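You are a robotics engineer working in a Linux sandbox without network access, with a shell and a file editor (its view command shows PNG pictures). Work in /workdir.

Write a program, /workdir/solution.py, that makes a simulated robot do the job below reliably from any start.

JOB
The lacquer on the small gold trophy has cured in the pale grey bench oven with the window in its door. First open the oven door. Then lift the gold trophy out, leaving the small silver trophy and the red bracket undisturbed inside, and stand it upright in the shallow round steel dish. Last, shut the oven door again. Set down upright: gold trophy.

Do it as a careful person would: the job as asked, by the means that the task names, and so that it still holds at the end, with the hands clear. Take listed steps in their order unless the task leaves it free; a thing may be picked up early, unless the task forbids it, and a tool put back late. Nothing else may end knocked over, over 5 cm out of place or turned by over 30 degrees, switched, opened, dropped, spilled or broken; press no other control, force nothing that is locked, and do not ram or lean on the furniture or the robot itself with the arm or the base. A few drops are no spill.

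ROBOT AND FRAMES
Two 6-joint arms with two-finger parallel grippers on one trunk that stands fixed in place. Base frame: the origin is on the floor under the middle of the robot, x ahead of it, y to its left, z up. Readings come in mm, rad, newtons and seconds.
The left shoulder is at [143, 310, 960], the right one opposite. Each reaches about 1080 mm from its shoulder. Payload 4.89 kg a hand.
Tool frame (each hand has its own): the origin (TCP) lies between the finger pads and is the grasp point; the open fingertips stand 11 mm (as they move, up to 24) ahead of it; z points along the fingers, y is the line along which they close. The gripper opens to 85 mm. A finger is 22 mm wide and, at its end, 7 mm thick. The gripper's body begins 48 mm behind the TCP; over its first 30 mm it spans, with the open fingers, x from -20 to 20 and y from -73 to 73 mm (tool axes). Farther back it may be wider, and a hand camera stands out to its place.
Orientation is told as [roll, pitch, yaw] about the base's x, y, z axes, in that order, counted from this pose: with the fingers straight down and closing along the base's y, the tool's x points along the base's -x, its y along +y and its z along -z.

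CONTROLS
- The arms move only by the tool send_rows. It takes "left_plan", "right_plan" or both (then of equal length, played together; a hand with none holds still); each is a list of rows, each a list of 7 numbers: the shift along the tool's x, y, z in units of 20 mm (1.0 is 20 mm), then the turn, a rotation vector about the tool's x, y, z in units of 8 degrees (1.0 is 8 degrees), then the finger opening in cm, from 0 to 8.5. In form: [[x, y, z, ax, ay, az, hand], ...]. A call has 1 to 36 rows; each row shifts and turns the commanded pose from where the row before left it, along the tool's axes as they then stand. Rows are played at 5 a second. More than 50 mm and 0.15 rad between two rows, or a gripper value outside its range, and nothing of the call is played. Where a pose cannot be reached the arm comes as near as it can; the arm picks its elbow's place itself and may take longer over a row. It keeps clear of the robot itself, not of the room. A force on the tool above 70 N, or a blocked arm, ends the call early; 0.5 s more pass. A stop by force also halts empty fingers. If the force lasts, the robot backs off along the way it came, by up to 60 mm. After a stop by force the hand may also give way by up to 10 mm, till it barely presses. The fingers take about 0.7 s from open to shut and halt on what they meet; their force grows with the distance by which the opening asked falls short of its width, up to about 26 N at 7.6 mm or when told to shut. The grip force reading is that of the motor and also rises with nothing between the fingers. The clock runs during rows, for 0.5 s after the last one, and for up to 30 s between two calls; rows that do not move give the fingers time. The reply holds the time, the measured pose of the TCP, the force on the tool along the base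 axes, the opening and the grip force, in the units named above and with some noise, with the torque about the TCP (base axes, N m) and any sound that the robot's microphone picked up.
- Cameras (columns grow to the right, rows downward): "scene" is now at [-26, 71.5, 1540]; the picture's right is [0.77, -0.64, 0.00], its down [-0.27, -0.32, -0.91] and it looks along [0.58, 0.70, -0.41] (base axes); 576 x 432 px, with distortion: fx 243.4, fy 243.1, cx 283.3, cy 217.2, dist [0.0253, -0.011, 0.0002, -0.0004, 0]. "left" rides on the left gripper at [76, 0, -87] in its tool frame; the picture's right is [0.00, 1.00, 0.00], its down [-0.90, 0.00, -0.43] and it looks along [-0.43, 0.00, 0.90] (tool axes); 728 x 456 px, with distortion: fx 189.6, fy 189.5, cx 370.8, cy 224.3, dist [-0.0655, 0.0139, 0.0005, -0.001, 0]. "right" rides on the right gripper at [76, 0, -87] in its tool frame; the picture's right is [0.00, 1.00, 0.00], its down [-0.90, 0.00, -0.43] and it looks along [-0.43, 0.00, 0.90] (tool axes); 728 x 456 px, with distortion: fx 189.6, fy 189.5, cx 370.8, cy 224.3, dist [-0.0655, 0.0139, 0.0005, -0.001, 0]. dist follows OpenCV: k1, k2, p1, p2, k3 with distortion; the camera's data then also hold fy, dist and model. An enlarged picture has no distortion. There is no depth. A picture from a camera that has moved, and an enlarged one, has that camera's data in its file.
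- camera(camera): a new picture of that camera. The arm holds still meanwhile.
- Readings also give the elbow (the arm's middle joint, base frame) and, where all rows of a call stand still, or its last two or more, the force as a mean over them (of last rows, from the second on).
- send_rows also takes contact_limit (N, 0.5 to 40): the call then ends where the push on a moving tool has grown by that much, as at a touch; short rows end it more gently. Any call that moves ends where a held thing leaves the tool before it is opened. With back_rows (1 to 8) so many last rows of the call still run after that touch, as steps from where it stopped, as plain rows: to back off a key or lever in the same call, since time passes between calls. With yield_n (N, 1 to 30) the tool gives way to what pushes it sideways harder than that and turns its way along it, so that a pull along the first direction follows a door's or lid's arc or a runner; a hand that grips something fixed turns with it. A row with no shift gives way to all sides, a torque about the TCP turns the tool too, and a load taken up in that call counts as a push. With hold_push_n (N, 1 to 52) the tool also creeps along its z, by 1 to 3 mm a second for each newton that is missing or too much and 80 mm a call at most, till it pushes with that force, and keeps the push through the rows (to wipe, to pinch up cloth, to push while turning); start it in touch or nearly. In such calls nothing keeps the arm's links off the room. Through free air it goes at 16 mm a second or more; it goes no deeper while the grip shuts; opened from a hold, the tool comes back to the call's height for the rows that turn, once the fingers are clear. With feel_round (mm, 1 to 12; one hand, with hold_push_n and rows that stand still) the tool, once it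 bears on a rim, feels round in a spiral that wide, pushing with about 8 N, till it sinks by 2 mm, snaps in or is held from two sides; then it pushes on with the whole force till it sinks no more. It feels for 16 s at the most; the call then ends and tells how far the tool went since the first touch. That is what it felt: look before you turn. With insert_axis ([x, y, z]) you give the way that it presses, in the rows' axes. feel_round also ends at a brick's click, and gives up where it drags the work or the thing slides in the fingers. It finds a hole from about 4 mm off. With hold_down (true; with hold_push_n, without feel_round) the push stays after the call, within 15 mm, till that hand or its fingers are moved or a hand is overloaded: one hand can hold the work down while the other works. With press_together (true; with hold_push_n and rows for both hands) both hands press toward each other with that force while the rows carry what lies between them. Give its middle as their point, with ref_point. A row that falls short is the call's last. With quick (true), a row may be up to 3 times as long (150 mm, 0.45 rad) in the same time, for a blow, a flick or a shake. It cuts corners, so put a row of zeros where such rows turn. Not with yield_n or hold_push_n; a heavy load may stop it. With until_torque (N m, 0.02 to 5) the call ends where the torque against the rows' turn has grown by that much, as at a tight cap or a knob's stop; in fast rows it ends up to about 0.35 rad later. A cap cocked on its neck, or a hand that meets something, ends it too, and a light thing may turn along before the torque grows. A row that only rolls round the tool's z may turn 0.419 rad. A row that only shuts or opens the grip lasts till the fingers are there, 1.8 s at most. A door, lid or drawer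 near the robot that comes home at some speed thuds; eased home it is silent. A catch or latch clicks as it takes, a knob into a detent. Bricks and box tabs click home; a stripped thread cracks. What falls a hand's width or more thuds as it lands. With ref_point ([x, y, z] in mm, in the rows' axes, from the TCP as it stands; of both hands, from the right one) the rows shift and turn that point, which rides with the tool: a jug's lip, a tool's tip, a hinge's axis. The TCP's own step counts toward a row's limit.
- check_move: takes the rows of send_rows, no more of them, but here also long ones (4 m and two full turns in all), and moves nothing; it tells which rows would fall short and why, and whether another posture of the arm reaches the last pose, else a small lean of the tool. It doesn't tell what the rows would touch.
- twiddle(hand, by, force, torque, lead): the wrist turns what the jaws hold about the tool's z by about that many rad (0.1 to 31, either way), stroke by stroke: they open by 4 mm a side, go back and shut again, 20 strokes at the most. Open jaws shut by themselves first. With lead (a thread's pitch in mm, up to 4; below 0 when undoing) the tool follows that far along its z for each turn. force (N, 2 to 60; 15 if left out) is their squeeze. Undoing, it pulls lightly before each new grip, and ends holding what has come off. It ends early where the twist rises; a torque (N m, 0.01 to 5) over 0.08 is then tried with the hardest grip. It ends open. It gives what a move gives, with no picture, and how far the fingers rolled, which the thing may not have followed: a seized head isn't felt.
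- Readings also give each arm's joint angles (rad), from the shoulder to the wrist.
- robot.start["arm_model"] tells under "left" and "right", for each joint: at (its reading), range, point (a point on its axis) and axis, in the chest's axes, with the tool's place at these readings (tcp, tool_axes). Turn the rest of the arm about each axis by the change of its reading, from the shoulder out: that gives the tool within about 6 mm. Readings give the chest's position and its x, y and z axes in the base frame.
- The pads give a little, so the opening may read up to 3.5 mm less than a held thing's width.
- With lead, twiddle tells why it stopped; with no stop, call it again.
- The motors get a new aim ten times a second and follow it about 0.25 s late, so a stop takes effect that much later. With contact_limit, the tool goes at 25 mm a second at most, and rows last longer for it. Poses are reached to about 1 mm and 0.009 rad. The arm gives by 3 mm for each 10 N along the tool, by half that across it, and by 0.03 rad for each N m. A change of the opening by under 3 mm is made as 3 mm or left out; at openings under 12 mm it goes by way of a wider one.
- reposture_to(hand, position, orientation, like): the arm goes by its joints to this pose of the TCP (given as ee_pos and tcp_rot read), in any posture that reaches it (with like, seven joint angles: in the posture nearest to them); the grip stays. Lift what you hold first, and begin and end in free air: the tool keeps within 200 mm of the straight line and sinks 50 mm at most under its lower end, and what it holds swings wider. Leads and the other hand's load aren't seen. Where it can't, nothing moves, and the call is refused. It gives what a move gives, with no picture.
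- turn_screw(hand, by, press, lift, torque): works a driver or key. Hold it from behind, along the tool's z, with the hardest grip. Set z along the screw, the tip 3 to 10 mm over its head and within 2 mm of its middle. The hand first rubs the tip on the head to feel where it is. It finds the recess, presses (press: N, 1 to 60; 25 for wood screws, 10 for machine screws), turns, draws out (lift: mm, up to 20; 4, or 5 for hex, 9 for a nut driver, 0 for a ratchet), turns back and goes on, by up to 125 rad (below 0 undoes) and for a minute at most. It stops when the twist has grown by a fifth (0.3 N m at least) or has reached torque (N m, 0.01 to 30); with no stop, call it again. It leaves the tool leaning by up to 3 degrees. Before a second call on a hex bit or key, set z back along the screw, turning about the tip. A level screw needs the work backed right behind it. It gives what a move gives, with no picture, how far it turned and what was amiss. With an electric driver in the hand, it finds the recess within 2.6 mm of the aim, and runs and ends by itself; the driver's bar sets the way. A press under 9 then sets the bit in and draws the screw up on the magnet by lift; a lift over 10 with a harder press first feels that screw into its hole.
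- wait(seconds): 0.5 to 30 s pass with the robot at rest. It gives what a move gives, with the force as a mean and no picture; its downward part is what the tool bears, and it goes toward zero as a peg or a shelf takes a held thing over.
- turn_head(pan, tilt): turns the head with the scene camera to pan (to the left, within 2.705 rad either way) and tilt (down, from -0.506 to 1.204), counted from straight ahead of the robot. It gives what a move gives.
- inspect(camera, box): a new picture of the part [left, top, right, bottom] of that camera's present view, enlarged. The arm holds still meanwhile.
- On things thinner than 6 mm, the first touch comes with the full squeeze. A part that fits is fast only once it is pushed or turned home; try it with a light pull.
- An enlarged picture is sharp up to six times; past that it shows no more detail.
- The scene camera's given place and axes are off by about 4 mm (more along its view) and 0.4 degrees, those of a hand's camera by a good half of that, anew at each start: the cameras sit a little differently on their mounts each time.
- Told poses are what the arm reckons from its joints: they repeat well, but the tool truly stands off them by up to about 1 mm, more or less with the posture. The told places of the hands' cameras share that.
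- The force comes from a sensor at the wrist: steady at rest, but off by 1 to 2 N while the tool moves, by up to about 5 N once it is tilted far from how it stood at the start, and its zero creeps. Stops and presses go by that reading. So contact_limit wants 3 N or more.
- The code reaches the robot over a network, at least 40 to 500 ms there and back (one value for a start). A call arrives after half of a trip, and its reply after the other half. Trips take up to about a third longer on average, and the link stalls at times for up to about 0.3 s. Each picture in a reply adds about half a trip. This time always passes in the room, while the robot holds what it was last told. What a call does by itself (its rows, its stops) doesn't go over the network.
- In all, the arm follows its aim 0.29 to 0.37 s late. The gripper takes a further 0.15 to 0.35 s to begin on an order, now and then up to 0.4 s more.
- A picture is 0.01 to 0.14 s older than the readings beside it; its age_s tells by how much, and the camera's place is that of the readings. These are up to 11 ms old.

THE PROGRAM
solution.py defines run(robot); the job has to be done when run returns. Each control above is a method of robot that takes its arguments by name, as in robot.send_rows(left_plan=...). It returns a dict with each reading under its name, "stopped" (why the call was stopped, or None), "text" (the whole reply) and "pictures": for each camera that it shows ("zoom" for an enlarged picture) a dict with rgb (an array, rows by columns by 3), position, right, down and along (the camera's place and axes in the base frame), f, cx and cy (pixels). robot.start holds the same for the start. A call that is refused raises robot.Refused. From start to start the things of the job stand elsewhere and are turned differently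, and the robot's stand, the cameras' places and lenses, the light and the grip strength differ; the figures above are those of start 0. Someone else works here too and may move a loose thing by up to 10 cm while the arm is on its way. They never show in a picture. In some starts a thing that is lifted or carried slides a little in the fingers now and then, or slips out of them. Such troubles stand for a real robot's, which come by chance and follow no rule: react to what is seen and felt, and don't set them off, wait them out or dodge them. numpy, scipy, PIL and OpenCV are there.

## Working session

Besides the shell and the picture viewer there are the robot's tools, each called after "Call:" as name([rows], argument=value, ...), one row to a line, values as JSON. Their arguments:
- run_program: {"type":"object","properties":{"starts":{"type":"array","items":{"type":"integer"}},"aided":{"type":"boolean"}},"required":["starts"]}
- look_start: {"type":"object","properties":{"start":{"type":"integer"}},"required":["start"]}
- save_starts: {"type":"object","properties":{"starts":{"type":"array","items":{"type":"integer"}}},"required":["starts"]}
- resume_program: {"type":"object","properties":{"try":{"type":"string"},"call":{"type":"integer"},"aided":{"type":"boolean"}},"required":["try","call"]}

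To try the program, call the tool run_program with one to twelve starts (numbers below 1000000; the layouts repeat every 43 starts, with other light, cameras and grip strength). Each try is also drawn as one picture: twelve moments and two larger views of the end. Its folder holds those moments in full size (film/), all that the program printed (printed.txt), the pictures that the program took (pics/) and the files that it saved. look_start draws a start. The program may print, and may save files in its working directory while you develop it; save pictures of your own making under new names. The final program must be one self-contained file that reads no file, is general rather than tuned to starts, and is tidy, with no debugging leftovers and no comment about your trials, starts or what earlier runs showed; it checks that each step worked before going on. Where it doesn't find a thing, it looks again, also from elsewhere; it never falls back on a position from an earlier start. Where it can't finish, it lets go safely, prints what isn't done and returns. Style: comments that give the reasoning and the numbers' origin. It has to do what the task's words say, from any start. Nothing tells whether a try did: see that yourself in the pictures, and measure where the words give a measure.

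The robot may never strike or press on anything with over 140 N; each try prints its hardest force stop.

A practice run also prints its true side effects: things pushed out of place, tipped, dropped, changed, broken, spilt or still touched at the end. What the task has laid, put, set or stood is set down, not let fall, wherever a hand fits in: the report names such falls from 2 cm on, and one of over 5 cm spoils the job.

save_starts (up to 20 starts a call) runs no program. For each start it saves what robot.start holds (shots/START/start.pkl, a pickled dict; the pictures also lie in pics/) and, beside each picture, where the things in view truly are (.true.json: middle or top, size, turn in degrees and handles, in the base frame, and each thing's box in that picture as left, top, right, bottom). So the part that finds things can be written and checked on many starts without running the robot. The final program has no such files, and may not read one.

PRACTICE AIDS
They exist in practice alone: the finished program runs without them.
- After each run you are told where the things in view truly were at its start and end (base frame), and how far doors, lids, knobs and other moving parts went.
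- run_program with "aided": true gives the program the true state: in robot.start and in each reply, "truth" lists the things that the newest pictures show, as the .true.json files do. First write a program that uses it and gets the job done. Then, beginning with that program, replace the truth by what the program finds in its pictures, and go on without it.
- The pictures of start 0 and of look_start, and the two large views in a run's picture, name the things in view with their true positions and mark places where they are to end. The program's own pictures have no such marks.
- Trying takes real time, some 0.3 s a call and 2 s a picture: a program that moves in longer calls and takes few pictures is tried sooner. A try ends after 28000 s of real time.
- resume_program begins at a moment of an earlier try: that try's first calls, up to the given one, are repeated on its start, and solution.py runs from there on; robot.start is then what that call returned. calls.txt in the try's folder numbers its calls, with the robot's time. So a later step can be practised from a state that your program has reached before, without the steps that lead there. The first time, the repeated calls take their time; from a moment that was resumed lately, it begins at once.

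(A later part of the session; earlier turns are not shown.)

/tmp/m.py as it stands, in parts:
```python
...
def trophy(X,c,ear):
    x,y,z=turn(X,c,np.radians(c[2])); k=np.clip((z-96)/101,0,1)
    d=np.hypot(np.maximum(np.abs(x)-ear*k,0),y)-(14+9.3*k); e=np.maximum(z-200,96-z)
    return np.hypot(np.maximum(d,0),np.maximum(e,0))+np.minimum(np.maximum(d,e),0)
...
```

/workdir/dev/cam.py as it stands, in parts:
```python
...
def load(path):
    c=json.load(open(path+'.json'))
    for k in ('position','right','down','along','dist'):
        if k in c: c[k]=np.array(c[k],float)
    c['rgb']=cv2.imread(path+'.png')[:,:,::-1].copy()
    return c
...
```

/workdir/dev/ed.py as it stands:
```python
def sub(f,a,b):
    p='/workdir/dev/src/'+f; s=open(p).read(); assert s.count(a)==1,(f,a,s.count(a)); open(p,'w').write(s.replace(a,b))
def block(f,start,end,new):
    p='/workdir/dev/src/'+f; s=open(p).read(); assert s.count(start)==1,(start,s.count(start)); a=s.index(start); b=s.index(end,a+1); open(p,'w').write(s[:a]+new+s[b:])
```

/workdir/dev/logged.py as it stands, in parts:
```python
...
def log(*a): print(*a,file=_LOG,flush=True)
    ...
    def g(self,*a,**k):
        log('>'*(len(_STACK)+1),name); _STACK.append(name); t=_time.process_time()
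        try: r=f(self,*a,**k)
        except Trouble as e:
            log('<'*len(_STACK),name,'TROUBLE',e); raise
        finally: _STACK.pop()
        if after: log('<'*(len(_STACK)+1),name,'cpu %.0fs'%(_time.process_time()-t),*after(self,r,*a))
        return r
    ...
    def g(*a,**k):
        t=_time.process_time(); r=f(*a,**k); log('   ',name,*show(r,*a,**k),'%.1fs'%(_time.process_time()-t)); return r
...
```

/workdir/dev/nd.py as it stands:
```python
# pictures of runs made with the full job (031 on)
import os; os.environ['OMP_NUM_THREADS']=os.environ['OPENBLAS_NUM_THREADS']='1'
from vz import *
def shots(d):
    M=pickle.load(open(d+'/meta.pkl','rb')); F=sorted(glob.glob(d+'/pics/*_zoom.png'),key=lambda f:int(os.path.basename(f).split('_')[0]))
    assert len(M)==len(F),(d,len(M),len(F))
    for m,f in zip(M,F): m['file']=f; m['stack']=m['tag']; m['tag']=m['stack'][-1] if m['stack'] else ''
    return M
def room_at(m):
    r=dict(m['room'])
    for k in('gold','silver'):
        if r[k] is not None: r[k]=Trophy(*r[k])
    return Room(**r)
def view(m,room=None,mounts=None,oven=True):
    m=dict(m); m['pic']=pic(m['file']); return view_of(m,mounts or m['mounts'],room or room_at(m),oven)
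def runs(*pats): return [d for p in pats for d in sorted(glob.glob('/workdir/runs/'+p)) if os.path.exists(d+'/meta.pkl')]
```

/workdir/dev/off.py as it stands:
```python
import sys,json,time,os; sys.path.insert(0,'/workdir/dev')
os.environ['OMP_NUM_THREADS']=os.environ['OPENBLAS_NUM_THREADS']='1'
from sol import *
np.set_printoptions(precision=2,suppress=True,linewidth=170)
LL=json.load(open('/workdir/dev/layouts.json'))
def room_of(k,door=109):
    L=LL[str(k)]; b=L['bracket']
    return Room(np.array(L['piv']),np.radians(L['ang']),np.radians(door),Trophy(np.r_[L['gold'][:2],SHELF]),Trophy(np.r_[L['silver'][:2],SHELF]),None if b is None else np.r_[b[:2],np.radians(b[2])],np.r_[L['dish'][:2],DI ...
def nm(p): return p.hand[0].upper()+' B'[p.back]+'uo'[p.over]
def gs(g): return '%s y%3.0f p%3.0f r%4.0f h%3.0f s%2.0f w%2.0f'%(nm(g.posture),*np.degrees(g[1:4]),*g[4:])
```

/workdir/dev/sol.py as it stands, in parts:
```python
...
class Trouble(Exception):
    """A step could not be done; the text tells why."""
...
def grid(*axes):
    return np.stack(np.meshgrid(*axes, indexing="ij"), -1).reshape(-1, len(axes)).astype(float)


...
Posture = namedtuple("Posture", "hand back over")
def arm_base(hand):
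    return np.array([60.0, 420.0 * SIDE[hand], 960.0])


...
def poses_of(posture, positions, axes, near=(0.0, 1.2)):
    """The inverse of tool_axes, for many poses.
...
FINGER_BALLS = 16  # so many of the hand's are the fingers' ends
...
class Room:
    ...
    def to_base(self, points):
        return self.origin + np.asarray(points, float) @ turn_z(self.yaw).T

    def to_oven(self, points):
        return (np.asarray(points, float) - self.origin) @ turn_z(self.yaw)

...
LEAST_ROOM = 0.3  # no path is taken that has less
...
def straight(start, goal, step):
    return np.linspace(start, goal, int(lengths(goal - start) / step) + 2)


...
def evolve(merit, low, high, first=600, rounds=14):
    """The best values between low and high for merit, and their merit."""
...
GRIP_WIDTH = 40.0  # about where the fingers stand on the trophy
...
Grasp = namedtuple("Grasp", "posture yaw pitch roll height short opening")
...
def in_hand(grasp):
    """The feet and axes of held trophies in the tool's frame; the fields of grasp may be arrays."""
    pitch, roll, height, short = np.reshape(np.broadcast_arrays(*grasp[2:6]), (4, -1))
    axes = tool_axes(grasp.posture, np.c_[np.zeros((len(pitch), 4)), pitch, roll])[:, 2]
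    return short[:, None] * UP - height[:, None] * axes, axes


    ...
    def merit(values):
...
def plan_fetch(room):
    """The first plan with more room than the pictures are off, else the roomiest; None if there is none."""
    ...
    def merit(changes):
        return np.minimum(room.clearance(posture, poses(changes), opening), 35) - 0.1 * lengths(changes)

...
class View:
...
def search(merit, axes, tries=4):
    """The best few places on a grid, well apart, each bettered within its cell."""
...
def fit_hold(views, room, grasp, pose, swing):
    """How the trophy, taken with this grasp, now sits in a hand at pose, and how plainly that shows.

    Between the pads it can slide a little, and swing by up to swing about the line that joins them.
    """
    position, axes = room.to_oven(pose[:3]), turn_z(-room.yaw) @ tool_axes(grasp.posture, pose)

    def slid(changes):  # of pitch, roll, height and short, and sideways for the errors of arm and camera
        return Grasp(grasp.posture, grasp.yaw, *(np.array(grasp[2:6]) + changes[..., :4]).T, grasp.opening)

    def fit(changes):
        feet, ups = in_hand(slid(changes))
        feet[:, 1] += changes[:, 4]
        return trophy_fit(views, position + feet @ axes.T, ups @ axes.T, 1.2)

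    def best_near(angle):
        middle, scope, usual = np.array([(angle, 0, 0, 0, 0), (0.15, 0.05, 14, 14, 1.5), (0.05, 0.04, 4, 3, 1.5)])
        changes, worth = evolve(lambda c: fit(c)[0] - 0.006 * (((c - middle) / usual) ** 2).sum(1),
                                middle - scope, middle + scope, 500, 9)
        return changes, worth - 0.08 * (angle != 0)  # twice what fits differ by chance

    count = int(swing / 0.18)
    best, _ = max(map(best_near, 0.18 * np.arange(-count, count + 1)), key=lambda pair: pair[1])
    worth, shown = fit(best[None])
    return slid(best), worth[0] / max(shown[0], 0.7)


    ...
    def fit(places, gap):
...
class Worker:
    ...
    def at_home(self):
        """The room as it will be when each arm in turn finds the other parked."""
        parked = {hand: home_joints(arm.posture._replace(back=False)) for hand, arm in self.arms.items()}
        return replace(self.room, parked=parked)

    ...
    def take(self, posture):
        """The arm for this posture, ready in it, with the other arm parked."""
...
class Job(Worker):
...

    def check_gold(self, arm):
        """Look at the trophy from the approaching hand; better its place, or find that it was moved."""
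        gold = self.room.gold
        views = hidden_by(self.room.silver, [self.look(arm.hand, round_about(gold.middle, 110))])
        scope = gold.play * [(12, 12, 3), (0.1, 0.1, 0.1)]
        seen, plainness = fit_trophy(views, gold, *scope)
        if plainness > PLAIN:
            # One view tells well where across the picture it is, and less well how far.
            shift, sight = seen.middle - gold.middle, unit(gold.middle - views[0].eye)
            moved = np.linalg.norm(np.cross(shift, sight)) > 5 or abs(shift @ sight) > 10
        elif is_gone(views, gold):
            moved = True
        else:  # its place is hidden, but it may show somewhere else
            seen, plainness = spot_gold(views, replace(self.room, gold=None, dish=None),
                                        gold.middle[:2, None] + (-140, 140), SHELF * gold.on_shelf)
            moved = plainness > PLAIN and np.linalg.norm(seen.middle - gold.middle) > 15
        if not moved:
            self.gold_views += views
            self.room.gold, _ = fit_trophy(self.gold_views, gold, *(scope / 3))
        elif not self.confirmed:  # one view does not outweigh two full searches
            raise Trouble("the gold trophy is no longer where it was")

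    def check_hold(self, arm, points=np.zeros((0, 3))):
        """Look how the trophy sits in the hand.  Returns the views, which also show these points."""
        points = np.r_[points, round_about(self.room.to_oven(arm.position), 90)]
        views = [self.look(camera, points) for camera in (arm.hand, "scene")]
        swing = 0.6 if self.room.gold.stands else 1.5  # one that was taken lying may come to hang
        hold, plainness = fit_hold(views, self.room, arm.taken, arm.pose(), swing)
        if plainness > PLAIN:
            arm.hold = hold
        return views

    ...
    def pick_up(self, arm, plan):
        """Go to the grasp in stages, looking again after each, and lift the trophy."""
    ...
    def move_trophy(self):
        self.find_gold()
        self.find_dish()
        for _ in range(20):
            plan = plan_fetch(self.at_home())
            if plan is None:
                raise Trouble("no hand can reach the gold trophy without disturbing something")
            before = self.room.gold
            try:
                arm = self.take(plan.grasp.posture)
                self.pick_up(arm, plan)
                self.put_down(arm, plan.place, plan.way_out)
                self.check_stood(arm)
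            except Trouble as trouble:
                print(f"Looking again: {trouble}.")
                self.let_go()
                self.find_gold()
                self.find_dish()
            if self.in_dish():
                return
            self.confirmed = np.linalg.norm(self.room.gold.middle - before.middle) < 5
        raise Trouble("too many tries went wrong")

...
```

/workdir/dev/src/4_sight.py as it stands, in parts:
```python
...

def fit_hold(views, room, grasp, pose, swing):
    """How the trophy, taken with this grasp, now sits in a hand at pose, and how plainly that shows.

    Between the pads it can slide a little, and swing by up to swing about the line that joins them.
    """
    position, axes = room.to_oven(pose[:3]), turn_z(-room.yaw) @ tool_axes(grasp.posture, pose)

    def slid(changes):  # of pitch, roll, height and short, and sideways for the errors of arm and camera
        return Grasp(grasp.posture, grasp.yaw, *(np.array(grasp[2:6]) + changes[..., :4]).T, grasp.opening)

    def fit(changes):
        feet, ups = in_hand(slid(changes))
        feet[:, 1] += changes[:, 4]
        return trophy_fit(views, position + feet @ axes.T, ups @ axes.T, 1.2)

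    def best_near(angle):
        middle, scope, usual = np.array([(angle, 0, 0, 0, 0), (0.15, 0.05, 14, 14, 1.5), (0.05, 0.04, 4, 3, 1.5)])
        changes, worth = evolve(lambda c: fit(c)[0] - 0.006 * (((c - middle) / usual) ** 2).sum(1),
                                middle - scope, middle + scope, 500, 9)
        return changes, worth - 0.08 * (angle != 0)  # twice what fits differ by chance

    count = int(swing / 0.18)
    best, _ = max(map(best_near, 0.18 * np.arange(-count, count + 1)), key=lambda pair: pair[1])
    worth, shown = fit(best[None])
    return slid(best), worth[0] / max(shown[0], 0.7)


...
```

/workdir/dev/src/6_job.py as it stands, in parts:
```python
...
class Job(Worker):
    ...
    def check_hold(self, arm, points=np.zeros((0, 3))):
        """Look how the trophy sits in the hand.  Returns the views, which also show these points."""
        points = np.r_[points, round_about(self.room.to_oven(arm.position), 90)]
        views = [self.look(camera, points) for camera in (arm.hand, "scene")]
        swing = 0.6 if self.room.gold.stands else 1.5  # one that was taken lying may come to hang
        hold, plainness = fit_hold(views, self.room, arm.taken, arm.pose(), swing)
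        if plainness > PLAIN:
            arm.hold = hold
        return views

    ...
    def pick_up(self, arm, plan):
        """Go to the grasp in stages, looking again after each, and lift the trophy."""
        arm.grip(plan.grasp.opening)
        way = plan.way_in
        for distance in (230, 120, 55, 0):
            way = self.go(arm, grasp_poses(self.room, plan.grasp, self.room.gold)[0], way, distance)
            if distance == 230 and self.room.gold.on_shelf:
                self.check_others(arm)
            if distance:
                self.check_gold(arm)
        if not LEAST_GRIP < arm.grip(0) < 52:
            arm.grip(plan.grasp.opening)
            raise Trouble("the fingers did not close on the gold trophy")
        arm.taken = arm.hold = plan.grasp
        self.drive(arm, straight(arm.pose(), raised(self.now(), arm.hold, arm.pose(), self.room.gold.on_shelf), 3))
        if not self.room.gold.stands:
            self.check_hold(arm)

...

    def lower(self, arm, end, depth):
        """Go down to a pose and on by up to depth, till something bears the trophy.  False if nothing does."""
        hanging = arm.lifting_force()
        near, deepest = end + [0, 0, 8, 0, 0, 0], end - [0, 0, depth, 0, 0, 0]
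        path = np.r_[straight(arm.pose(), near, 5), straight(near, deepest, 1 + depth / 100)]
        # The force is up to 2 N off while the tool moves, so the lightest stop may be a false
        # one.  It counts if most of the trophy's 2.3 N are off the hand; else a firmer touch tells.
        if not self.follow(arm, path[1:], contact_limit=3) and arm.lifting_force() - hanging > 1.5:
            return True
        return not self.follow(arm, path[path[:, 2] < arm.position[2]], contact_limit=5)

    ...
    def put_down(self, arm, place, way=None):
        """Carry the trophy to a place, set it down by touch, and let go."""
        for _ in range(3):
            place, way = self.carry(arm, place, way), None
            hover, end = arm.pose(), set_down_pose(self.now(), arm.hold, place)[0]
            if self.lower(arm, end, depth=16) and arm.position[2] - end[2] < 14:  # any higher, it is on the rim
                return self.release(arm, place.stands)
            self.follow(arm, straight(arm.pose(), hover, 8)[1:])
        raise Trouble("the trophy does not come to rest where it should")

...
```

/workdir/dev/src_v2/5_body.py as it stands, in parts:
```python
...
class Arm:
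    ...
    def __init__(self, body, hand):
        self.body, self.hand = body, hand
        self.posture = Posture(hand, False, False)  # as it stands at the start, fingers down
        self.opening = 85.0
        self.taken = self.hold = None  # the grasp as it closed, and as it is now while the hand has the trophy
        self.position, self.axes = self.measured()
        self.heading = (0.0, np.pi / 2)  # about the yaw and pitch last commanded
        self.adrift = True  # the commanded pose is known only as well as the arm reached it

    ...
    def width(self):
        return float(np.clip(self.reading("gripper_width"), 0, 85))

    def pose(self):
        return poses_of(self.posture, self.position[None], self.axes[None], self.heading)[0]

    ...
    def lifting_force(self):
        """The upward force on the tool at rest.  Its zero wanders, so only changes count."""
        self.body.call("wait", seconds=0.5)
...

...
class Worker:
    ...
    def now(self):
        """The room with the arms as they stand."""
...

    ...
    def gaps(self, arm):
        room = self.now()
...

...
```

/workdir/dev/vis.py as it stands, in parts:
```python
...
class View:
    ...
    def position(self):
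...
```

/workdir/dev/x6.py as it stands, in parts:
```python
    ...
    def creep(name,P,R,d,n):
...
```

```bash
cd /workdir/dev; cp sol.py sol_prev.py; python3 - <<'E'
from ed import *
sub('4_sight.py','Between the pads it can slide a little, and swing by up to swing about the line that joins them.','Between the pads it can slide from end to end, and swing by up to swing about the line that joins them.')
block('4_sight.py','    def best_near(angle):','    worth, shown = fit(best[None])','''    def merit(changes):  # a great change has to gain about 0.1, twice what fits differ by chance
        return fit(changes)[0] - 0.03 * np.log1p(((changes / (0.11, 0.09, 9, 7, 3.3)) ** 2).sum(1))

    scope, count = np.array([0.15, 0.05, 14, 18, 1.5]), int(swing / 0.18)
    slides = [slide for slide in range(-100, 101, 20) if 10 < grasp.height + slide < 115]
    middles = grid(0.18 * np.arange(-count, count + 1), [0], slides, [0], [0])
    best, _ = max((evolve(merit, near - scope, near + scope, 500, 9) for near in middles), key=lambda pair: pair[1])
''')
E
python3 build.py
cat > s6.py <<'E'
from nd import *
import sol, sol_prev
for d in runs('03[2-8]*','04[04-8]*')[int(sys.argv[1])::2]:
    try: M=shots(d)
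    except AssertionError: continue
    row=[]; taken=None; prev=-9
    for k,m in enumerate(M[:-1]):
        if m['tag']=='check_gold': taken=None
        if m['tag']!='check_hold' or m['camera']=='scene' or 'gold' not in M[k+1]['truth']: continue
        h=m['camera']; g=m['hold'][h]; g=Grasp(Posture(*g[0]),*g[1:]); taken=taken or g
        room=room_at(m); V=[view(m,room),view(M[k+1],room)]; P,A=m['tool'][h]; pose=poses_of(g.posture,P[None],A[None],(0,0.6))[0]
        tm=room.to_oven(M[k+1]['truth']['gold']['centre']); s=''
        for f in (sol_prev.fit_hold,sol.fit_hold):
            t=time.time(); q,p=f(V,room,taken,pose,0.6 if room.gold.stands else 1.5)
            (foot,),(ax,)=in_hand(q); e=np.linalg.norm(room.to_oven(P+A@(foot+52*ax))-tm)
            tl=np.degrees(np.arccos((A@ax)[2]))-M[k+1]['truth']['gold'].get('tilt',0)
            s+='%.0f/%.0f(%.2f) '%(e,abs(tl),p)
        row.append(s)
    if row: print(d[-11:].replace('_start','/'),'| '.join(row[:5]),flush=True)
E
(ulimit -v 1400000; timeout 570 python3 s6.py 0 > /tmp/a.txt 2>&1 & timeout 570 python3 s6.py 1 > /tmp/b.txt 2>&1; wait); cat /tmp/a.txt /tmp/b.txt | sed 's/(0\./(./g'
```

```text
/032/0 1/0(.55) 1/0(.56) | 1/1(.60) 1/0(.60) 
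/032/4 4/1(.42) 4/1(.42) | 3/9(.39) 3/9(.39) | 2/2(.44) 2/0(.44) 
032/48 2/1(.50) 3/1(.50) | 1/1(.52) 1/1(.52) 
032/50 1/1(.51) 1/1(.51) | 2/4(.51) 2/4(.52) 
032/56 3/1(.59) 3/0(.59) | 3/1(.57) 3/1(.57) 
/032/6 1/0(.41) 1/1(.41) | 3/1(.49) 3/2(.49) | 2/1(.48) 2/0(.48) 
033/18 1/0(.42) 1/0(.41) | 1/0(.38) 1/0(.39) 
/033/2 1/1(.44) 1/1(.44) 
033/25 2/4(.46) 2/3(.46) | 4/2(.58) 4/2(.59) 
033/29 1/1(.42) 1/1(.42) | 5/1(.37) 5/1(.37) 
034/10 1/2(.46) 1/2(.46) | 2/1(.47) 2/1(.48) | 1/1(.52) 1/0(.51) 
034/14 6/1(.52) 6/1(.52) | 1/5(.41) 7/6(.42) 
/034/2 1/1(.38) 1/1(.38) | 2/1(.37) 2/1(.37) | 3/2(.36) 3/2(.36) 
034/28 2/0(.52) 2/0(.51) | 1/0(.55) 0/0(.56) 
/035/1 3/0(.41) 2/1(.40) | 2/1(.40) 1/1(.40) 
035/27 2/2(.35) 2/2(.35) | 2/2(.31) 6/2(.32) 
035/30 2/1(.39) 3/3(.40) | 1/2(.33) 1/2(.33) | 1/4(.34) 1/4(.35) | 1/5(.34) 1/5(.34) | 1/1(.34) 0/2(.34) 
035/32 1/0(.35) 1/0(.35) | 3/2(.34) 3/2(.35) | 3/1(.41) 3/1(.41) | 3/4(.41) 3/4(.41) | 4/0(.39) 6/3(.39) 
036/12 1/1(.38) 2/1(.39) | 3/3(.31) 25/7(.27) 
036/31 1/0(.35) 2/0(.34) | 3/3(.42) 2/2(.42) 
/036/5 2/0(.50) 2/0(.51) | 3/0(.56) 3/0(.55) 
038/14 9/1(.27) 1/3(.49) | 5/4(.23) 1/1(.47) | 10/1(.24) 2/1(.46) 
038/18 12/2(.31) 2/2(.37) | 9/2(.30) 5/2(.39) | 11/4(.28) 7/3(.36) | 11/0(.30) 4/2(.36) 
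038/29 1/0(.49) 1/0(.49) | 1/1(.51) 1/1(.51) | 2/1(.47) 2/0(.47) 
040/35 3/1(.51) 3/1(.51) | 3/0(.46) 3/0(.46) 
044/25 1/0(.49) 1/0(.50) | 2/1(.61) 2/1(.61) 
046/41 3/2(.39) 3/2(.39) | 4/1(.40) 4/1(.40) | 3/0(.34) 3/0(.35) | 4/5(.33) 5/5(.34) | 3/2(.32) 4/1(.34) 
048/10 1/2(.48) 1/2(.48) | 4/3(.24) 26/2(.30) | 2/1(.22) 15/1(.26) 
048/23 35/14(.13) 23/14(.19) | 41/13(.20) 41/12(.21) | 38/14(.19) 41/12(.21) | 41/14(.20) 41/14(.20) 
048/41 1/1(.33) 1/1(.33) | 0/2(.28) 2/2(.31) | 1/1(.43) 1/2(.43) | 1/1(.44) 1/2(.45) 
/032/3 1/1(.48) 2/0(.48) | 2/0(.53) 1/0(.53) 
032/46 2/0(.47) 2/0(.47) | 2/0(.48) 2/0(.49) 
/032/5 3/0(.49) 2/1(.50) | 2/1(.59) 3/1(.59) | 3/0(.58) 3/0(.58) 
032/54 1/2(.49) 1/1(.51) | 2/1(.51) 1/0(.52) 
032/59 2/2(.35) 5/2(.35) | 5/4(.37) 5/3(.38) 
/032/7 0/3(.39) 0/3(.39) | 3/1(.36) 3/1(.36) | 0/0(.42) 1/0(.42) | 1/0(.42) 1/0(.42) 
033/15 1/2(.22) 2/2(.21) | 1/0(.56) 1/0(.56) | 1/2(.59) 1/2(.60) 
033/19 1/1(.46) 1/2(.47) | 2/0(.53) 2/0(.52) | 1/1(.44) 1/1(.43) 
033/20 1/0(.37) 2/3(.38) | 1/1(.47) 1/1(.47) | 1/0(.48) 1/1(.48) 
033/22 1/2(.48) 1/2(.48) | 1/0(.50) 1/0(.50) | 1/2(.47) 1/3(.47) 
033/28 1/0(.54) 0/0(.54) | 1/0(.55) 1/0(.55) | 1/0(.51) 1/0(.51) | 1/1(.42) 1/1(.42) | 1/0(.40) 2/1(.44) 
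/033/8 2/1(.28) 2/1(.28) | 3/0(.31) 3/0(.31) | 6/2(.31) 6/3(.31) 
034/12 1/0(.37) 1/0(.37) | 1/1(.32) 14/3(.26) 
034/17 2/0(.56) 1/0(.56) | 1/1(.52) 1/1(.53) 
034/23 0/0(.45) 4/2(.54) | 1/2(.43) 3/6(.49) 
/034/9 1/2(.57) 1/2(.57) | 2/1(.49) 2/1(.51) 
035/24 1/2(.32) 1/2(.32) | 1/0(.42) 2/0(.44) | 2/2(.43) 1/2(.43) 
/035/3 1/2(.36) 2/0(.35) | 1/2(.40) 1/3(.39) | 1/0(.31) 1/1(.31) | 1/1(.28) 1/1(.28) | 2/0(.34) 11/8(.42) 
035/31 2/1(.38) 2/1(.38) | 1/3(.42) 1/3(.42) | 1/3(.31) 1/3(.31) | 1/0(.44) 1/0(.44) | 1/1(.43) 1/1(.43) 
/035/5 4/3(.46) 3/1(.50) | 4/4(.47) 3/0(.52) | 4/4(.49) 2/1(.52) 
036/17 0/0(.55) 0/0(.56) | 1/1(.53) 1/1(.53) 
/036/4 1/1(.55) 0/1(.54) | 0/4(.50) 0/4(.50) 
/036/9 1/0(.56) 1/0(.56) | 1/1(.52) 1/0(.52) 
038/15 2/0(.23) 3/1(.25) | 3/4(.24) 3/3(.25) | 1/0(.52) 0/2(.50) | 1/2(.56) 1/2(.56) 
/038/8 2/0(.49) 2/0(.49) | 2/0(.47) 2/1(.47) 
040/41 2/0(.55) 2/0(.55) | 0/3(.52) 0/4(.53) | 1/2(.53) 1/2(.53) | 1/0(.53) 1/0(.54) 
044/34 1/2(.50) 1/2(.49) | 1/1(.51) 1/0(.51) 
048/12 1/2(.37) 1/2(.37) | 1/0(.43) 1/0(.43) | 1/1(.33) 1/1(.32) | 1/2(.35) 1/2(.35) 
048/35 7/3(.31) 7/3(.32) | 1/1(.26) 1/1(.28) 
/048/6 8/3(.29) 1/3(.40) | 27/3(.15) 2/2(.37) | 28/4(.15) 1/2(.39) | 27/5(.16) 0/1(.38) | 27/6(.16) 3/0(.39) 
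```

```bash
cd /workdir/dev; cat > s7.py <<'E'
from nd import *
import sol, importlib
C=[]
for d in runs('03[2-8]*','04[04-8]*'):
    try: M=shots(d)
    except AssertionError: continue
    taken=None
    for k,m in enumerate(M[:-1]):
        if m['tag']=='check_gold': taken=None
        if m['tag']!='check_hold' or m['camera']=='scene' or 'gold' not in M[k+1]['truth']: continue
        h=m['camera']; g=m['hold'][h]; g=Grasp(Posture(*g[0]),*g[1:])
        if taken is None:
            import re
            L=open(d+'/log.txt').read().split('\n'); i=[j for j,l in enumerate(L) if l.startswith('  #%d look'%m['n'])][0]
            j=max(j for j in range(i) if re.match('>+ check_gold',L[j])); ws=[float(re.search(r' w (\S+)',l)[1]) for l in L[j:i] if ' send ' in l]
            w0=[w for w in ws if w<ws[0]-1.5]; w0=w0[0] if w0 else ws[-1]
            taken=g
        C.append((d,m,M[k+1],taken,m['width'][h]-w0))
pickle.dump(C,open('/tmp/holds.pkl','wb')); print(len(C))
E
python3 s7.py
cat > s8.py <<'E'
from nd import *
import sol,inspect
C=pickle.load(open('/tmp/holds.pkl','rb')); E=[]
pick=sys.argv[2:] 
for d,m,m2,taken,dw in C[int(sys.argv[1])::2] if not pick else [c for c in C if any(c[0].endswith(p) for p in pick)]:
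    h=m['camera']; room=room_at(m); V=[view(m,room),view(m2,room)]; P,A=m['tool'][h]; pose=poses_of(taken.posture,P[None],A[None],(0,0.6))[0]
    tm=room.to_oven(m2['truth']['gold']['centre']); extra=(dw,) if len(inspect.signature(fit_hold).parameters)>5 else ()
    q,p=fit_hold(V,room,taken,pose,0.6 if room.gold.stands else 1.5,*extra)
    (foot,),(ax,)=in_hand(q); e=np.linalg.norm(room.to_oven(P+A@(foot+52*ax))-tm); E.append(e)
    if pick or e>5.5 or p<0.23: print(d[-11:],m['n'],'p%3.0f r%4.0f h%3.0f s%2.0f dw%4.1f'%(*np.degrees(taken[2:4]),*taken[4:6],dw),'-> dp%3.0f dr%3.0f dh%3.0f ds%3.0f'%(*np.degrees(np.subtract(q[2:4],taken[2:4])),*np.subtract(q[4:6],taken[4:6])),'err %.0f plain %.2f'%(e,p),'true mid in tool',(A.T@(room.to_base(tm)-P)).round(),'tilt',m2['truth']['gold'].get('tilt'),flush=True)
print('mean %.2f'%np.mean(E),np.percentile(E,[50,90]))
E
(ulimit -v 1400000; python3 s8.py 0 038_start14 038_start18 048_start23 036_start12 048_start10 034_start12 048_start6 | head -34)
```

```text
195
034_start12 61 p -3 r  -1 h 94 s15 dw 0.0 -> dp -1 dr  0 dh  1 ds  2 err 1 plain 0.38 true mid in tool [-41.  -0.  13.] tilt 17
034_start12 64 p -3 r  -1 h 94 s15 dw 0.0 -> dp -7 dr  0 dh-13 ds -2 err 13 plain 0.26 true mid in tool [-41.  -1.  13.] tilt 2
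036_start12 100 p -3 r  -0 h 96 s15 dw 0.0 -> dp -4 dr  0 dh  2 ds  5 err 2 plain 0.39 true mid in tool [-43.  -0.  12.] tilt 16
036_start12 103 p -3 r  -0 h 96 s15 dw 0.0 -> dp-14 dr -2 dh-21 ds -4 err 24 plain 0.27 true mid in tool [-44.   1.  13.] tilt 4
038_start14 52 p 17 r  -1 h 95 s13 dw 0.8 -> dp -7 dr  1 dh 17 ds 13 err 1 plain 0.49 true mid in tool [59. -0. 35.] tilt 5
038_start14 55 p 17 r  -1 h 95 s13 dw 0.4 -> dp -5 dr  2 dh 19 ds 10 err 1 plain 0.47 true mid in tool [59. -1. 35.] tilt 0
038_start14 58 p 17 r  -1 h 95 s13 dw 0.4 -> dp -5 dr  1 dh 18 ds 10 err 2 plain 0.46 true mid in tool [60. -2. 35.] tilt 4
038_start18 55 p 33 r-179 h 46 s16 dw-0.3 -> dp -8 dr  1 dh 10 ds -0 err 2 plain 0.37 true mid in tool [-4.  2. 17.] tilt 4
038_start18 58 p 33 r-179 h 46 s16 dw-0.3 -> dp-12 dr -1 dh 13 ds  3 err 5 plain 0.38 true mid in tool [-4.  1. 16.] tilt 2
038_start18 61 p 33 r-179 h 46 s16 dw-0.3 -> dp-10 dr -0 dh 12 ds  2 err 4 plain 0.37 true mid in tool [-3.  2. 17.] tilt 5
038_start18 64 p 33 r-179 h 46 s16 dw-0.3 -> dp-10 dr -0 dh 12 ds  2 err 4 plain 0.36 true mid in tool [-4.  1. 16.] tilt 3
048_start10 119 p 12 r  -1 h110 s19 dw 0.0 -> dp -2 dr -1 dh -0 ds -1 err 1 plain 0.48 true mid in tool [56.  2. 28.] tilt 4
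048_start10 167 p 14 r  -0 h 95 s 2 dw 0.0 -> dp  3 dr  0 dh-26 ds -1 err 26 plain 0.30 true mid in tool [-41.  -1.  12.] tilt 0
048_start10 170 p 14 r  -0 h 95 s 2 dw 0.0 -> dp  1 dr -0 dh-13 ds  7 err 12 plain 0.26 true mid in tool [-41.  -0.  13.] tilt 2
048_start23 61 p 25 r-179 h 54 s 8 dw 4.9 -> dp  1 dr -0 dh -5 ds-10 err 25 plain 0.19 true mid in tool [ 19.   0. -21.] tilt 16
048_start23 64 p 25 r-179 h 54 s 8 dw-6.0 -> dp -4 dr -3 dh  1 ds -3 err 40 plain 0.21 true mid in tool [ 20.   1. -26.] tilt 17
048_start23 69 p 25 r-179 h 54 s 8 dw-6.0 -> dp -4 dr -3 dh  1 ds -2 err 40 plain 0.21 true mid in tool [ 20.   1. -26.] tilt 17
048_start23 72 p 25 r-179 h 54 s 8 dw-6.0 -> dp -3 dr -3 dh  1 ds -1 err 41 plain 0.20 true mid in tool [ 19.   1. -26.] tilt 14
/048_start6 54 p 14 r 181 h 56 s19 dw 1.6 -> dp -4 dr -1 dh 21 ds  3 err 5 plain 0.39 true mid in tool [-23.  -1.  21.] tilt 4
/048_start6 61 p 14 r 181 h 56 s19 dw 3.5 -> dp -3 dr -0 dh 34 ds -4 err 2 plain 0.37 true mid in tool [-37.  -1.  21.] tilt 5
/048_start6 70 p 14 r 181 h 56 s19 dw 3.5 -> dp -3 dr -1 dh 34 ds -4 err 1 plain 0.39 true mid in tool [-37.  -0.  22.] tilt 4
/048_start6 80 p 14 r 181 h 56 s19 dw 3.5 -> dp -4 dr -2 dh 32 ds -6 err 0 plain 0.38 true mid in tool [-36.  -1.  19.] tilt 2
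/048_start6 89 p 14 r 181 h 56 s19 dw 3.5 -> dp -4 dr  1 dh 33 ds -5 err 3 plain 0.39 true mid in tool [-36.  -2.  19.] tilt 2
/048_start6 99 p 14 r 181 h 56 s19 dw 3.5 -> dp-10 dr -1 dh 31 ds -7 err 4 plain 0.37 true mid in tool [-36.  -0.  18.] tilt 0
/048_start6 102 p 14 r 181 h 56 s19 dw 3.2 -> dp -6 dr  0 dh 32 ds -6 err 2 plain 0.36 true mid in tool [-35.  -2.  18.] tilt 4
/048_start6 112 p 14 r 181 h 56 s19 dw 3.2 -> dp -5 dr -0 dh 31 ds -6 err 2 plain 0.38 true mid in tool [-35.  -2.  18.] tilt 4
/048_start6 122 p 14 r 181 h 56 s19 dw 3.2 -> dp -1 dr -2 dh 12 ds -8 err 20 plain 0.27 true mid in tool [-35.  -2.  18.] tilt 4
/048_start6 132 p 14 r 181 h 56 s19 dw 3.2 -> dp -0 dr -2 dh 11 ds -8 err 20 plain 0.26 true mid in tool [-34.  -2.  18.] tilt 4
/048_start6 142 p 14 r 181 h 56 s19 dw 3.2 -> dp  0 dr -2 dh 11 ds -8 err 20 plain 0.27 true mid in tool [-34.  -2.  18.] tilt 4
/048_start6 152 p 14 r 181 h 56 s19 dw 2.6 -> dp -6 dr  2 dh 28 ds -5 err 2 plain 0.39 true mid in tool [-31.  -1.  17.] tilt 3
/048_start6 161 p 14 r 181 h 56 s19 dw 2.6 -> dp -5 dr  1 dh 26 ds -6 err 1 plain 0.39 true mid in tool [-29.  -0.  17.] tilt 3
/048_start6 165 p 14 r 181 h 56 s19 dw 2.6 -> dp -5 dr -1 dh 26 ds -5 err 2 plain 0.40 true mid in tool [-29.  -1.  17.] tilt 6
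/048_start6 175 p 14 r 181 h 56 s19 dw 2.6 -> dp -2 dr  0 dh 27 ds -4 err 5 plain 0.38 true mid in tool [-29.  -1.  16.] tilt 6
/048_start6 220 p 27 r  -0 h 95 s 4 dw 0.0 -> dp  2 dr -1 dh  2 ds -0 err 2 plain 0.51 true mid in tool [38.  0. 23.] tilt 0Traceback (most recent call last):
  File "/workdir/dev/s8.py", line 10, in <module>
    if pick or e>5.5 or p<0.23: print(d[-11:],m['n'],'p%3.0f r%4.0f h%3.0f s%2.0f dw%4.1f'%(*np.degrees(taken[2:4]),*taken[4:6],dw),'-> dp%3.0f dr%3.0f dh%3.0f ds%3.0f'%(*np.degrees(np.subtract(q[2:4],taken[2:4])),*np.subtract(q[4:6],taken[4:6])),'err %.0f plain %.2f'%(e,p),'true mid in tool',(A.T@(room.to_base(tm)-P)).round(),'tilt',m2['truth']['gold'].get('tilt'),flush=True)
                                ~~~~~^^^^^^^^^^^^^^^^^^^^^^^^^^^^^^^^^^^^^^^^^^^^^^^^^^^^^^^^^^^^^^^^^^^^^^^^^^^^^^^^^^^^^^^^^^^^^^^^^^^^^^^^^^^^^^^^^^^^^^^^^^^^^^^^^^^^^^^^^^^^^^^^^^^^^^^^^^^^^^^^^^^^^^^^^^^^^^^^^^^^^^^^^^^^^^^^^^^^^^^^^^^^^^^^^^^^^^^^^^^^^^^^^^^^^^^^^^^^^^^^^^^^^^^^^^^^^^^^^^^^^^^^^^^^^^^^^^^^^^^^^^^^^^^^^^^^^^^^^^^^^^^^^^^^^^^^^^^^^^^^^^^^^^^^^^^^^^^^^^^^^^
BrokenPipeError: [Errno 32] Broken pipe
Exception ignored on flushing sys.stdout:
BrokenPipeError: [Errno 32] Broken pipe
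```

```bash
cd /workdir/dev; python3 - <<'E'
from ed import *
sub('4_sight.py','def fit_hold(views, room, grasp, pose, swing):','def fit_hold(views, room, grasp, pose, swing, narrowing):')
sub('4_sight.py','''    Between the pads it can slide from end to end, and swing by up to swing about the line that joins them.
''','''    It can swing by up to swing about the line that joins the pads, and slide down to its rim.  If it rides
    up, the fingers show that by narrowing: by 1 mm for each 7, besides the 1.5 by which the pads creep.
''')
block('4_sight.py','    scope, count = np.array([0.15, 0.05, 14, 18, 1.5])','    best, _ = max((evolve(merit, near','''    scope, count = np.array([0.15, 0.05, 11, 18, 1.5]), int(swing / 0.18)
    slides = np.arange(4 - 7 * max(narrowing - 1.5, 0), max(115 - grasp.height, 5), 18)
    middles = grid(0.18 * np.arange(-count, count + 1), [0], slides, [0], [0])
''')
sub('6_job.py','fit_hold(views, self.room, arm.taken, arm.pose(), swing)','fit_hold(views, self.room, arm.taken, arm.pose(), swing, arm.taken.opening - arm.width())')
sub('6_job.py','        arm.taken = arm.hold = plan.grasp\n','        arm.taken = arm.hold = plan.grasp._replace(opening=arm.width())\n')
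sub('5_body.py','# the grasp as it closed, and as it is now while the hand has the trophy','# the grasp as the fingers closed, and as it is now while they have the trophy')
block('6_job.py','    def lower(self, arm, end, depth):','        # The force is up to 2 N off','''    def lower(self, arm, end, depth):
        """Go down to a pose and on by up to depth, till something bears the trophy.  False if nothing does."""
        hanging = arm.lifting_force()
        near, deepest = end + [0, 0, 8, 0, 0, 0], end - [0, 0, depth, 0, 0, 0]
        path = np.r_[straight(arm.pose(), near, 5), straight(near, deepest, 1 + depth / 100)]
        rooms = replace(self.now(), gold=None).gaps(arm.posture, path, GRIP_WIDTH)[:, FINGER_BALLS:].min(1)
        path = path[np.minimum.accumulate(rooms) > min(LEAST_ROOM, rooms[0] - 1)]  # only the fingers may touch
''')
sub('6_job.py','''            if self.lower(arm, end, depth=16) and arm.position[2] - end[2] < 14:  # any higher, it is on the rim
''','''            # A touch that comes much too early is one on the dish's rim.
            if self.lower(arm, end, depth=16) and (arm.position[2] - end[2] < 14 or place.foot is not self.room.dish):
''')
E
python3 build.py; sed -i 's/extra=(dw,)/extra=(-dw,)/' s8.py; awk 'length>120{print FILENAME": "FNR}' src/*.py
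(ulimit -v 1400000; timeout 570 python3 s8.py 0 > /tmp/a.txt 2>&1 & timeout 570 python3 s8.py 1 > /tmp/b.txt 2>&1; wait); cat /tmp/a.txt /tmp/b.txt
```

```text
032_start59 53 p 11 r 180 h 74 s18 dw-0.3 -> dp  3 dr  2 dh  1 ds  1 err 6 plain 0.36 true mid in tool [-21.  -1.  19.] tilt 7
033_start28 131 p 57 r-180 h 76 s 7 dw-2.4 -> dp -2 dr  2 dh-11 ds 18 err 8 plain 0.43 true mid in tool [10.  0. 28.] tilt 2
034_start14 54 p 23 r  -1 h 71 s13 dw-0.8 -> dp  1 dr  1 dh -7 ds  7 err 7 plain 0.41 true mid in tool [14. -0. 19.] tilt 6
035_start27 117 p 14 r   0 h 96 s 2 dw-0.3 -> dp -2 dr -2 dh -5 ds -3 err 7 plain 0.32 true mid in tool [-41.   1.  13.] tilt 3
036_start12 103 p -3 r  -0 h 96 s15 dw 0.0 -> dp -7 dr -1 dh -2 ds -1 err 7 plain 0.35 true mid in tool [-44.   1.  13.] tilt 4
046_start41 249 p -0 r  -1 h 59 s10 dw-6.4 -> dp -1 dr  1 dh  3 ds 15 err 19 plain 0.28 true mid in tool [-0. -1. 41.] tilt 87
048_start23 61 p 25 r-179 h 54 s 8 dw 4.9 -> dp  2 dr -0 dh -6 ds-11 err 24 plain 0.19 true mid in tool [ 19.   0. -21.] tilt 16
048_start23 69 p 25 r-179 h 54 s 8 dw-6.0 -> dp -4 dr -3 dh  1 ds -2 err 40 plain 0.21 true mid in tool [ 20.   1. -26.] tilt 17
048_start35 126 p 14 r  -0 h 95 s 2 dw-0.5 -> dp -2 dr -3 dh  7 ds -2 err 7 plain 0.31 true mid in tool [-54.  -1.  16.] tilt 1
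/048_start6 122 p 14 r 181 h 56 s19 dw 3.2 -> dp -1 dr -2 dh 11 ds -9 err 21 plain 0.27 true mid in tool [-35.  -2.  18.] tilt 4
/048_start6 142 p 14 r 181 h 56 s19 dw 3.2 -> dp -0 dr -2 dh 11 ds -8 err 20 plain 0.27 true mid in tool [-34.  -2.  18.] tilt 4
mean 3.36 [1.81 5.9 ]
033_start15 60 p-14 r  -0 h103 s16 dw 0.0 -> dp -1 dr  1 dh -0 ds  1 err 2 plain 0.21 true mid in tool [-50.  -1.   5.] tilt 0
033_start28 118 p 57 r-180 h 76 s 7 dw-2.4 -> dp -2 dr  0 dh-11 ds 18 err 7 plain 0.43 true mid in tool [10.  1. 29.] tilt 2
033_start28 134 p 57 r-180 h 76 s 7 dw-2.4 -> dp -3 dr  1 dh-11 ds 18 err 8 plain 0.43 true mid in tool [10.  0. 28.] tilt 3
/033_start8 79 p 27 r-180 h 82 s 5 dw 0.0 -> dp -2 dr  1 dh  2 ds  4 err 6 plain 0.29 true mid in tool [-27.  -1.  17.] tilt 5
/033_start8 85 p 27 r-180 h 82 s 5 dw-0.4 -> dp -3 dr  2 dh  2 ds  4 err 6 plain 0.32 true mid in tool [-26.  -1.  17.] tilt 15
034_start14 51 p 23 r  -1 h 71 s13 dw-0.8 -> dp  1 dr  2 dh -7 ds  6 err 6 plain 0.52 true mid in tool [14.  0. 19.] tilt 4
046_start41 183 p  0 r 180 h 62 s11 dw 0.0 -> dp -4 dr  0 dh -2 ds -6 err 6 plain 0.32 true mid in tool [-11.  -0.   9.] tilt 82
048_start10 170 p 14 r  -0 h 95 s 2 dw 0.0 -> dp -2 dr  0 dh  0 ds -2 err 3 plain 0.23 true mid in tool [-41.  -0.  13.] tilt 2
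048_start23 64 p 25 r-179 h 54 s 8 dw-6.0 -> dp -4 dr -3 dh  1 ds -3 err 40 plain 0.21 true mid in tool [ 20.   1. -26.] tilt 17
048_start23 72 p 25 r-179 h 54 s 8 dw-6.0 -> dp -3 dr -3 dh  1 ds -1 err 41 plain 0.19 true mid in tool [ 19.   1. -26.] tilt 14
/048_start6 132 p 14 r 181 h 56 s19 dw 3.2 -> dp -0 dr -2 dh 11 ds -8 err 20 plain 0.26 true mid in tool [-34.  -2.  18.] tilt 4
mean 3.17 [1.93 5.26]
```

```bash
cd /workdir/dev; python3 - <<'E'
from off import *
for k in (21,26,36,2,10,28,15,8):
    L=LL[str(k)]; r=room_of(k); g=r.to_base(r.gold.foot+[0,0,95])
    print(k,'piv',np.round(L['piv']),'ang %.1f'%L['ang'],'gold',r.gold.foot[:2].round(),'silver',r.silver.foot[:2].round(),'bracket',np.round(L['bracket']),'dish',r.dish[:2].round(),'gold base',g.round(),'dist L %.0f R %.0f'%(np.linalg.norm(g-arm_base('left')),np.linalg.norm(g-arm_base('right'))))
E
cat r5.py | head -40; ls ../runs | grep -e start21 -e start26 -e start36 -e start79 -e start64 -e start69
```

```text
21 piv [853. 260. 900.] ang 0.0 gold [ 235. -255.] silver [ 110. -193.] bracket [ 85. -72.  94.] dish [-102. -390.] gold base [1088.    5. 1091.] dist L 1116 R 1120
26 piv [1070.   76.  900.] ang -45.0 gold [162. -59.] silver [ 178. -294.] bracket [ 226. -207.   55.] dish [  96. -593.] gold base [1143.  -80. 1091.] dist L 1200 R 1142
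36 piv [803. 210. 900.] ang 0.0 gold [ 247. -303.] silver [ 151. -290.] bracket [ 153. -116.   12.] dish [-112. -705.] gold base [1050.  -93. 1091.] dist L 1123 R 1051
2 piv [753. 260. 900.] ang 0.0 gold [237. -63.] silver [ 110. -255.] bracket [ 98. -85. 160.] dish [ -72. -475.] gold base [ 990.  197. 1091.] dist L 965 R 1124
10 piv [753. 210. 900.] ang 0.0 gold [ 230. -295.] silver [ 133. -259.] bracket [ 153. -151.   37.] dish [-100. -482.] gold base [ 983.  -85. 1091.] dist L 1060 R 991
28 piv [753. 160. 900.] ang 0.0 gold [ 229. -124.] silver [ 135. -144.] bracket [ 212. -219.  179.] dish [-111. -414.] gold base [ 982.   36. 1091.] dist L 1007 R 1037
15 piv [753. 160. 900.] ang 0.0 gold [253. -71.] silver [ 103. -245.] bracket [ 222. -281.  135.] dish [ -38. -495.] gold base [1006.   89. 1091.] dist L 1011 R 1082
8 piv [753. 210. 900.] ang 0.0 gold [ 76. -53.] silver [  81. -141.] bracket [ 185. -172.  131.] dish [  15. -675.] gold base [ 829.  157. 1091.] dist L 823 R 970
from off import *
k=int(sys.argv[1])
room=room_of(k); room.parked={h:home_joints(Posture(h,False,False)) for h in SIDE}
emptied=replace(room,gold=None)
posture=Posture('right',True,False)
roll0=float(sys.argv[2])*np.pi
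def what(room,P,w,i):
    out=[]
    for name,kw in (('gold',dict(gold=None)),('silver',dict(silver=None)),('bracket',dict(bracket=None))):
        if replace(room,**kw).gaps(posture,P,w)[0,i]>room.gaps(posture,P,w)[0,i]+1e-3: return name
    return 'fix'
for rl in (0.05,0.2,0.35):
  for sl in (18,25,31):
    def merit(v):
        g=Grasp(posture,*v.T[:6]); P=grasp_poses(room,g,room.gold)
        return np.minimum(room.clearance(posture,P,g.opening),emptied.clearance(posture,P,GRIP_WIDTH))
    best=[evolve(merit,[-1.,-0.2,roll0-rl,15,sl-6,40],[0.5,0.7,roll0+rl,114,sl,70],800,25) for rep in range(3)]
    v,m=max(best,key=lambda p:p[1]); g=Grasp(posture,*v); P=grasp_poses(room,g,room.gold)
    G=room.gaps(posture,P,g.opening)[0]
    o=np.argsort(G)[:6]
    print(k,gs(g),'%.1f'%m,' '.join('%d:%s:%.0f'%(i,what(room,P,g.opening,i),G[i]) for i in o),flush=True)
006_start26
015_start26
033_start21
038_start26
039_start36
045_start36
045_start79
```

```bash
cd /workdir/dev; python3 - <<'E'
from ed import *
block('6_job.py','        for _ in range(20):\n            plan = plan_fetch','                self.pick_up(arm, plan)','''        for _ in range(20):
            before, plan = self.room.gold, plan_fetch(self.at_home())
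            try:
                if plan is None:
                    raise Trouble("no hand can reach the gold trophy without disturbing something")
                arm = self.take(plan.grasp.posture)
''')
sub('6_job.py','''            except Trouble as trouble:
                print(f"Looking again''','''            except Trouble as trouble:
                if plan is None and self.confirmed:
                    raise
                print(f"Looking again''')
E
python3 build.py logged.py; python3 -m pyflakes sol.py 2>/dev/null; ls -l --time-style=full-iso ../runs/048*/log.txt ../runs/048*/film.png | awk '{print $7,$9}'
```

```text
00:00:00.000000000 ../runs/048_start10/film.png
20:56:22.137328400 ../runs/048_start10/log.txt
00:00:00.000000000 ../runs/048_start12/film.png
20:47:38.001303343 ../runs/048_start12/log.txt
00:00:00.000000000 ../runs/048_start23/film.png
20:45:19.653296729 ../runs/048_start23/log.txt
00:00:00.000000000 ../runs/048_start35/film.png
20:47:46.385303744 ../runs/048_start35/log.txt
00:00:00.000000000 ../runs/048_start41/film.png
20:51:12.325313589 ../runs/048_start41/log.txt
00:00:00.000000000 ../runs/048_start6/film.png
20:54:41.961323611 ../runs/048_start6/log.txt
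```

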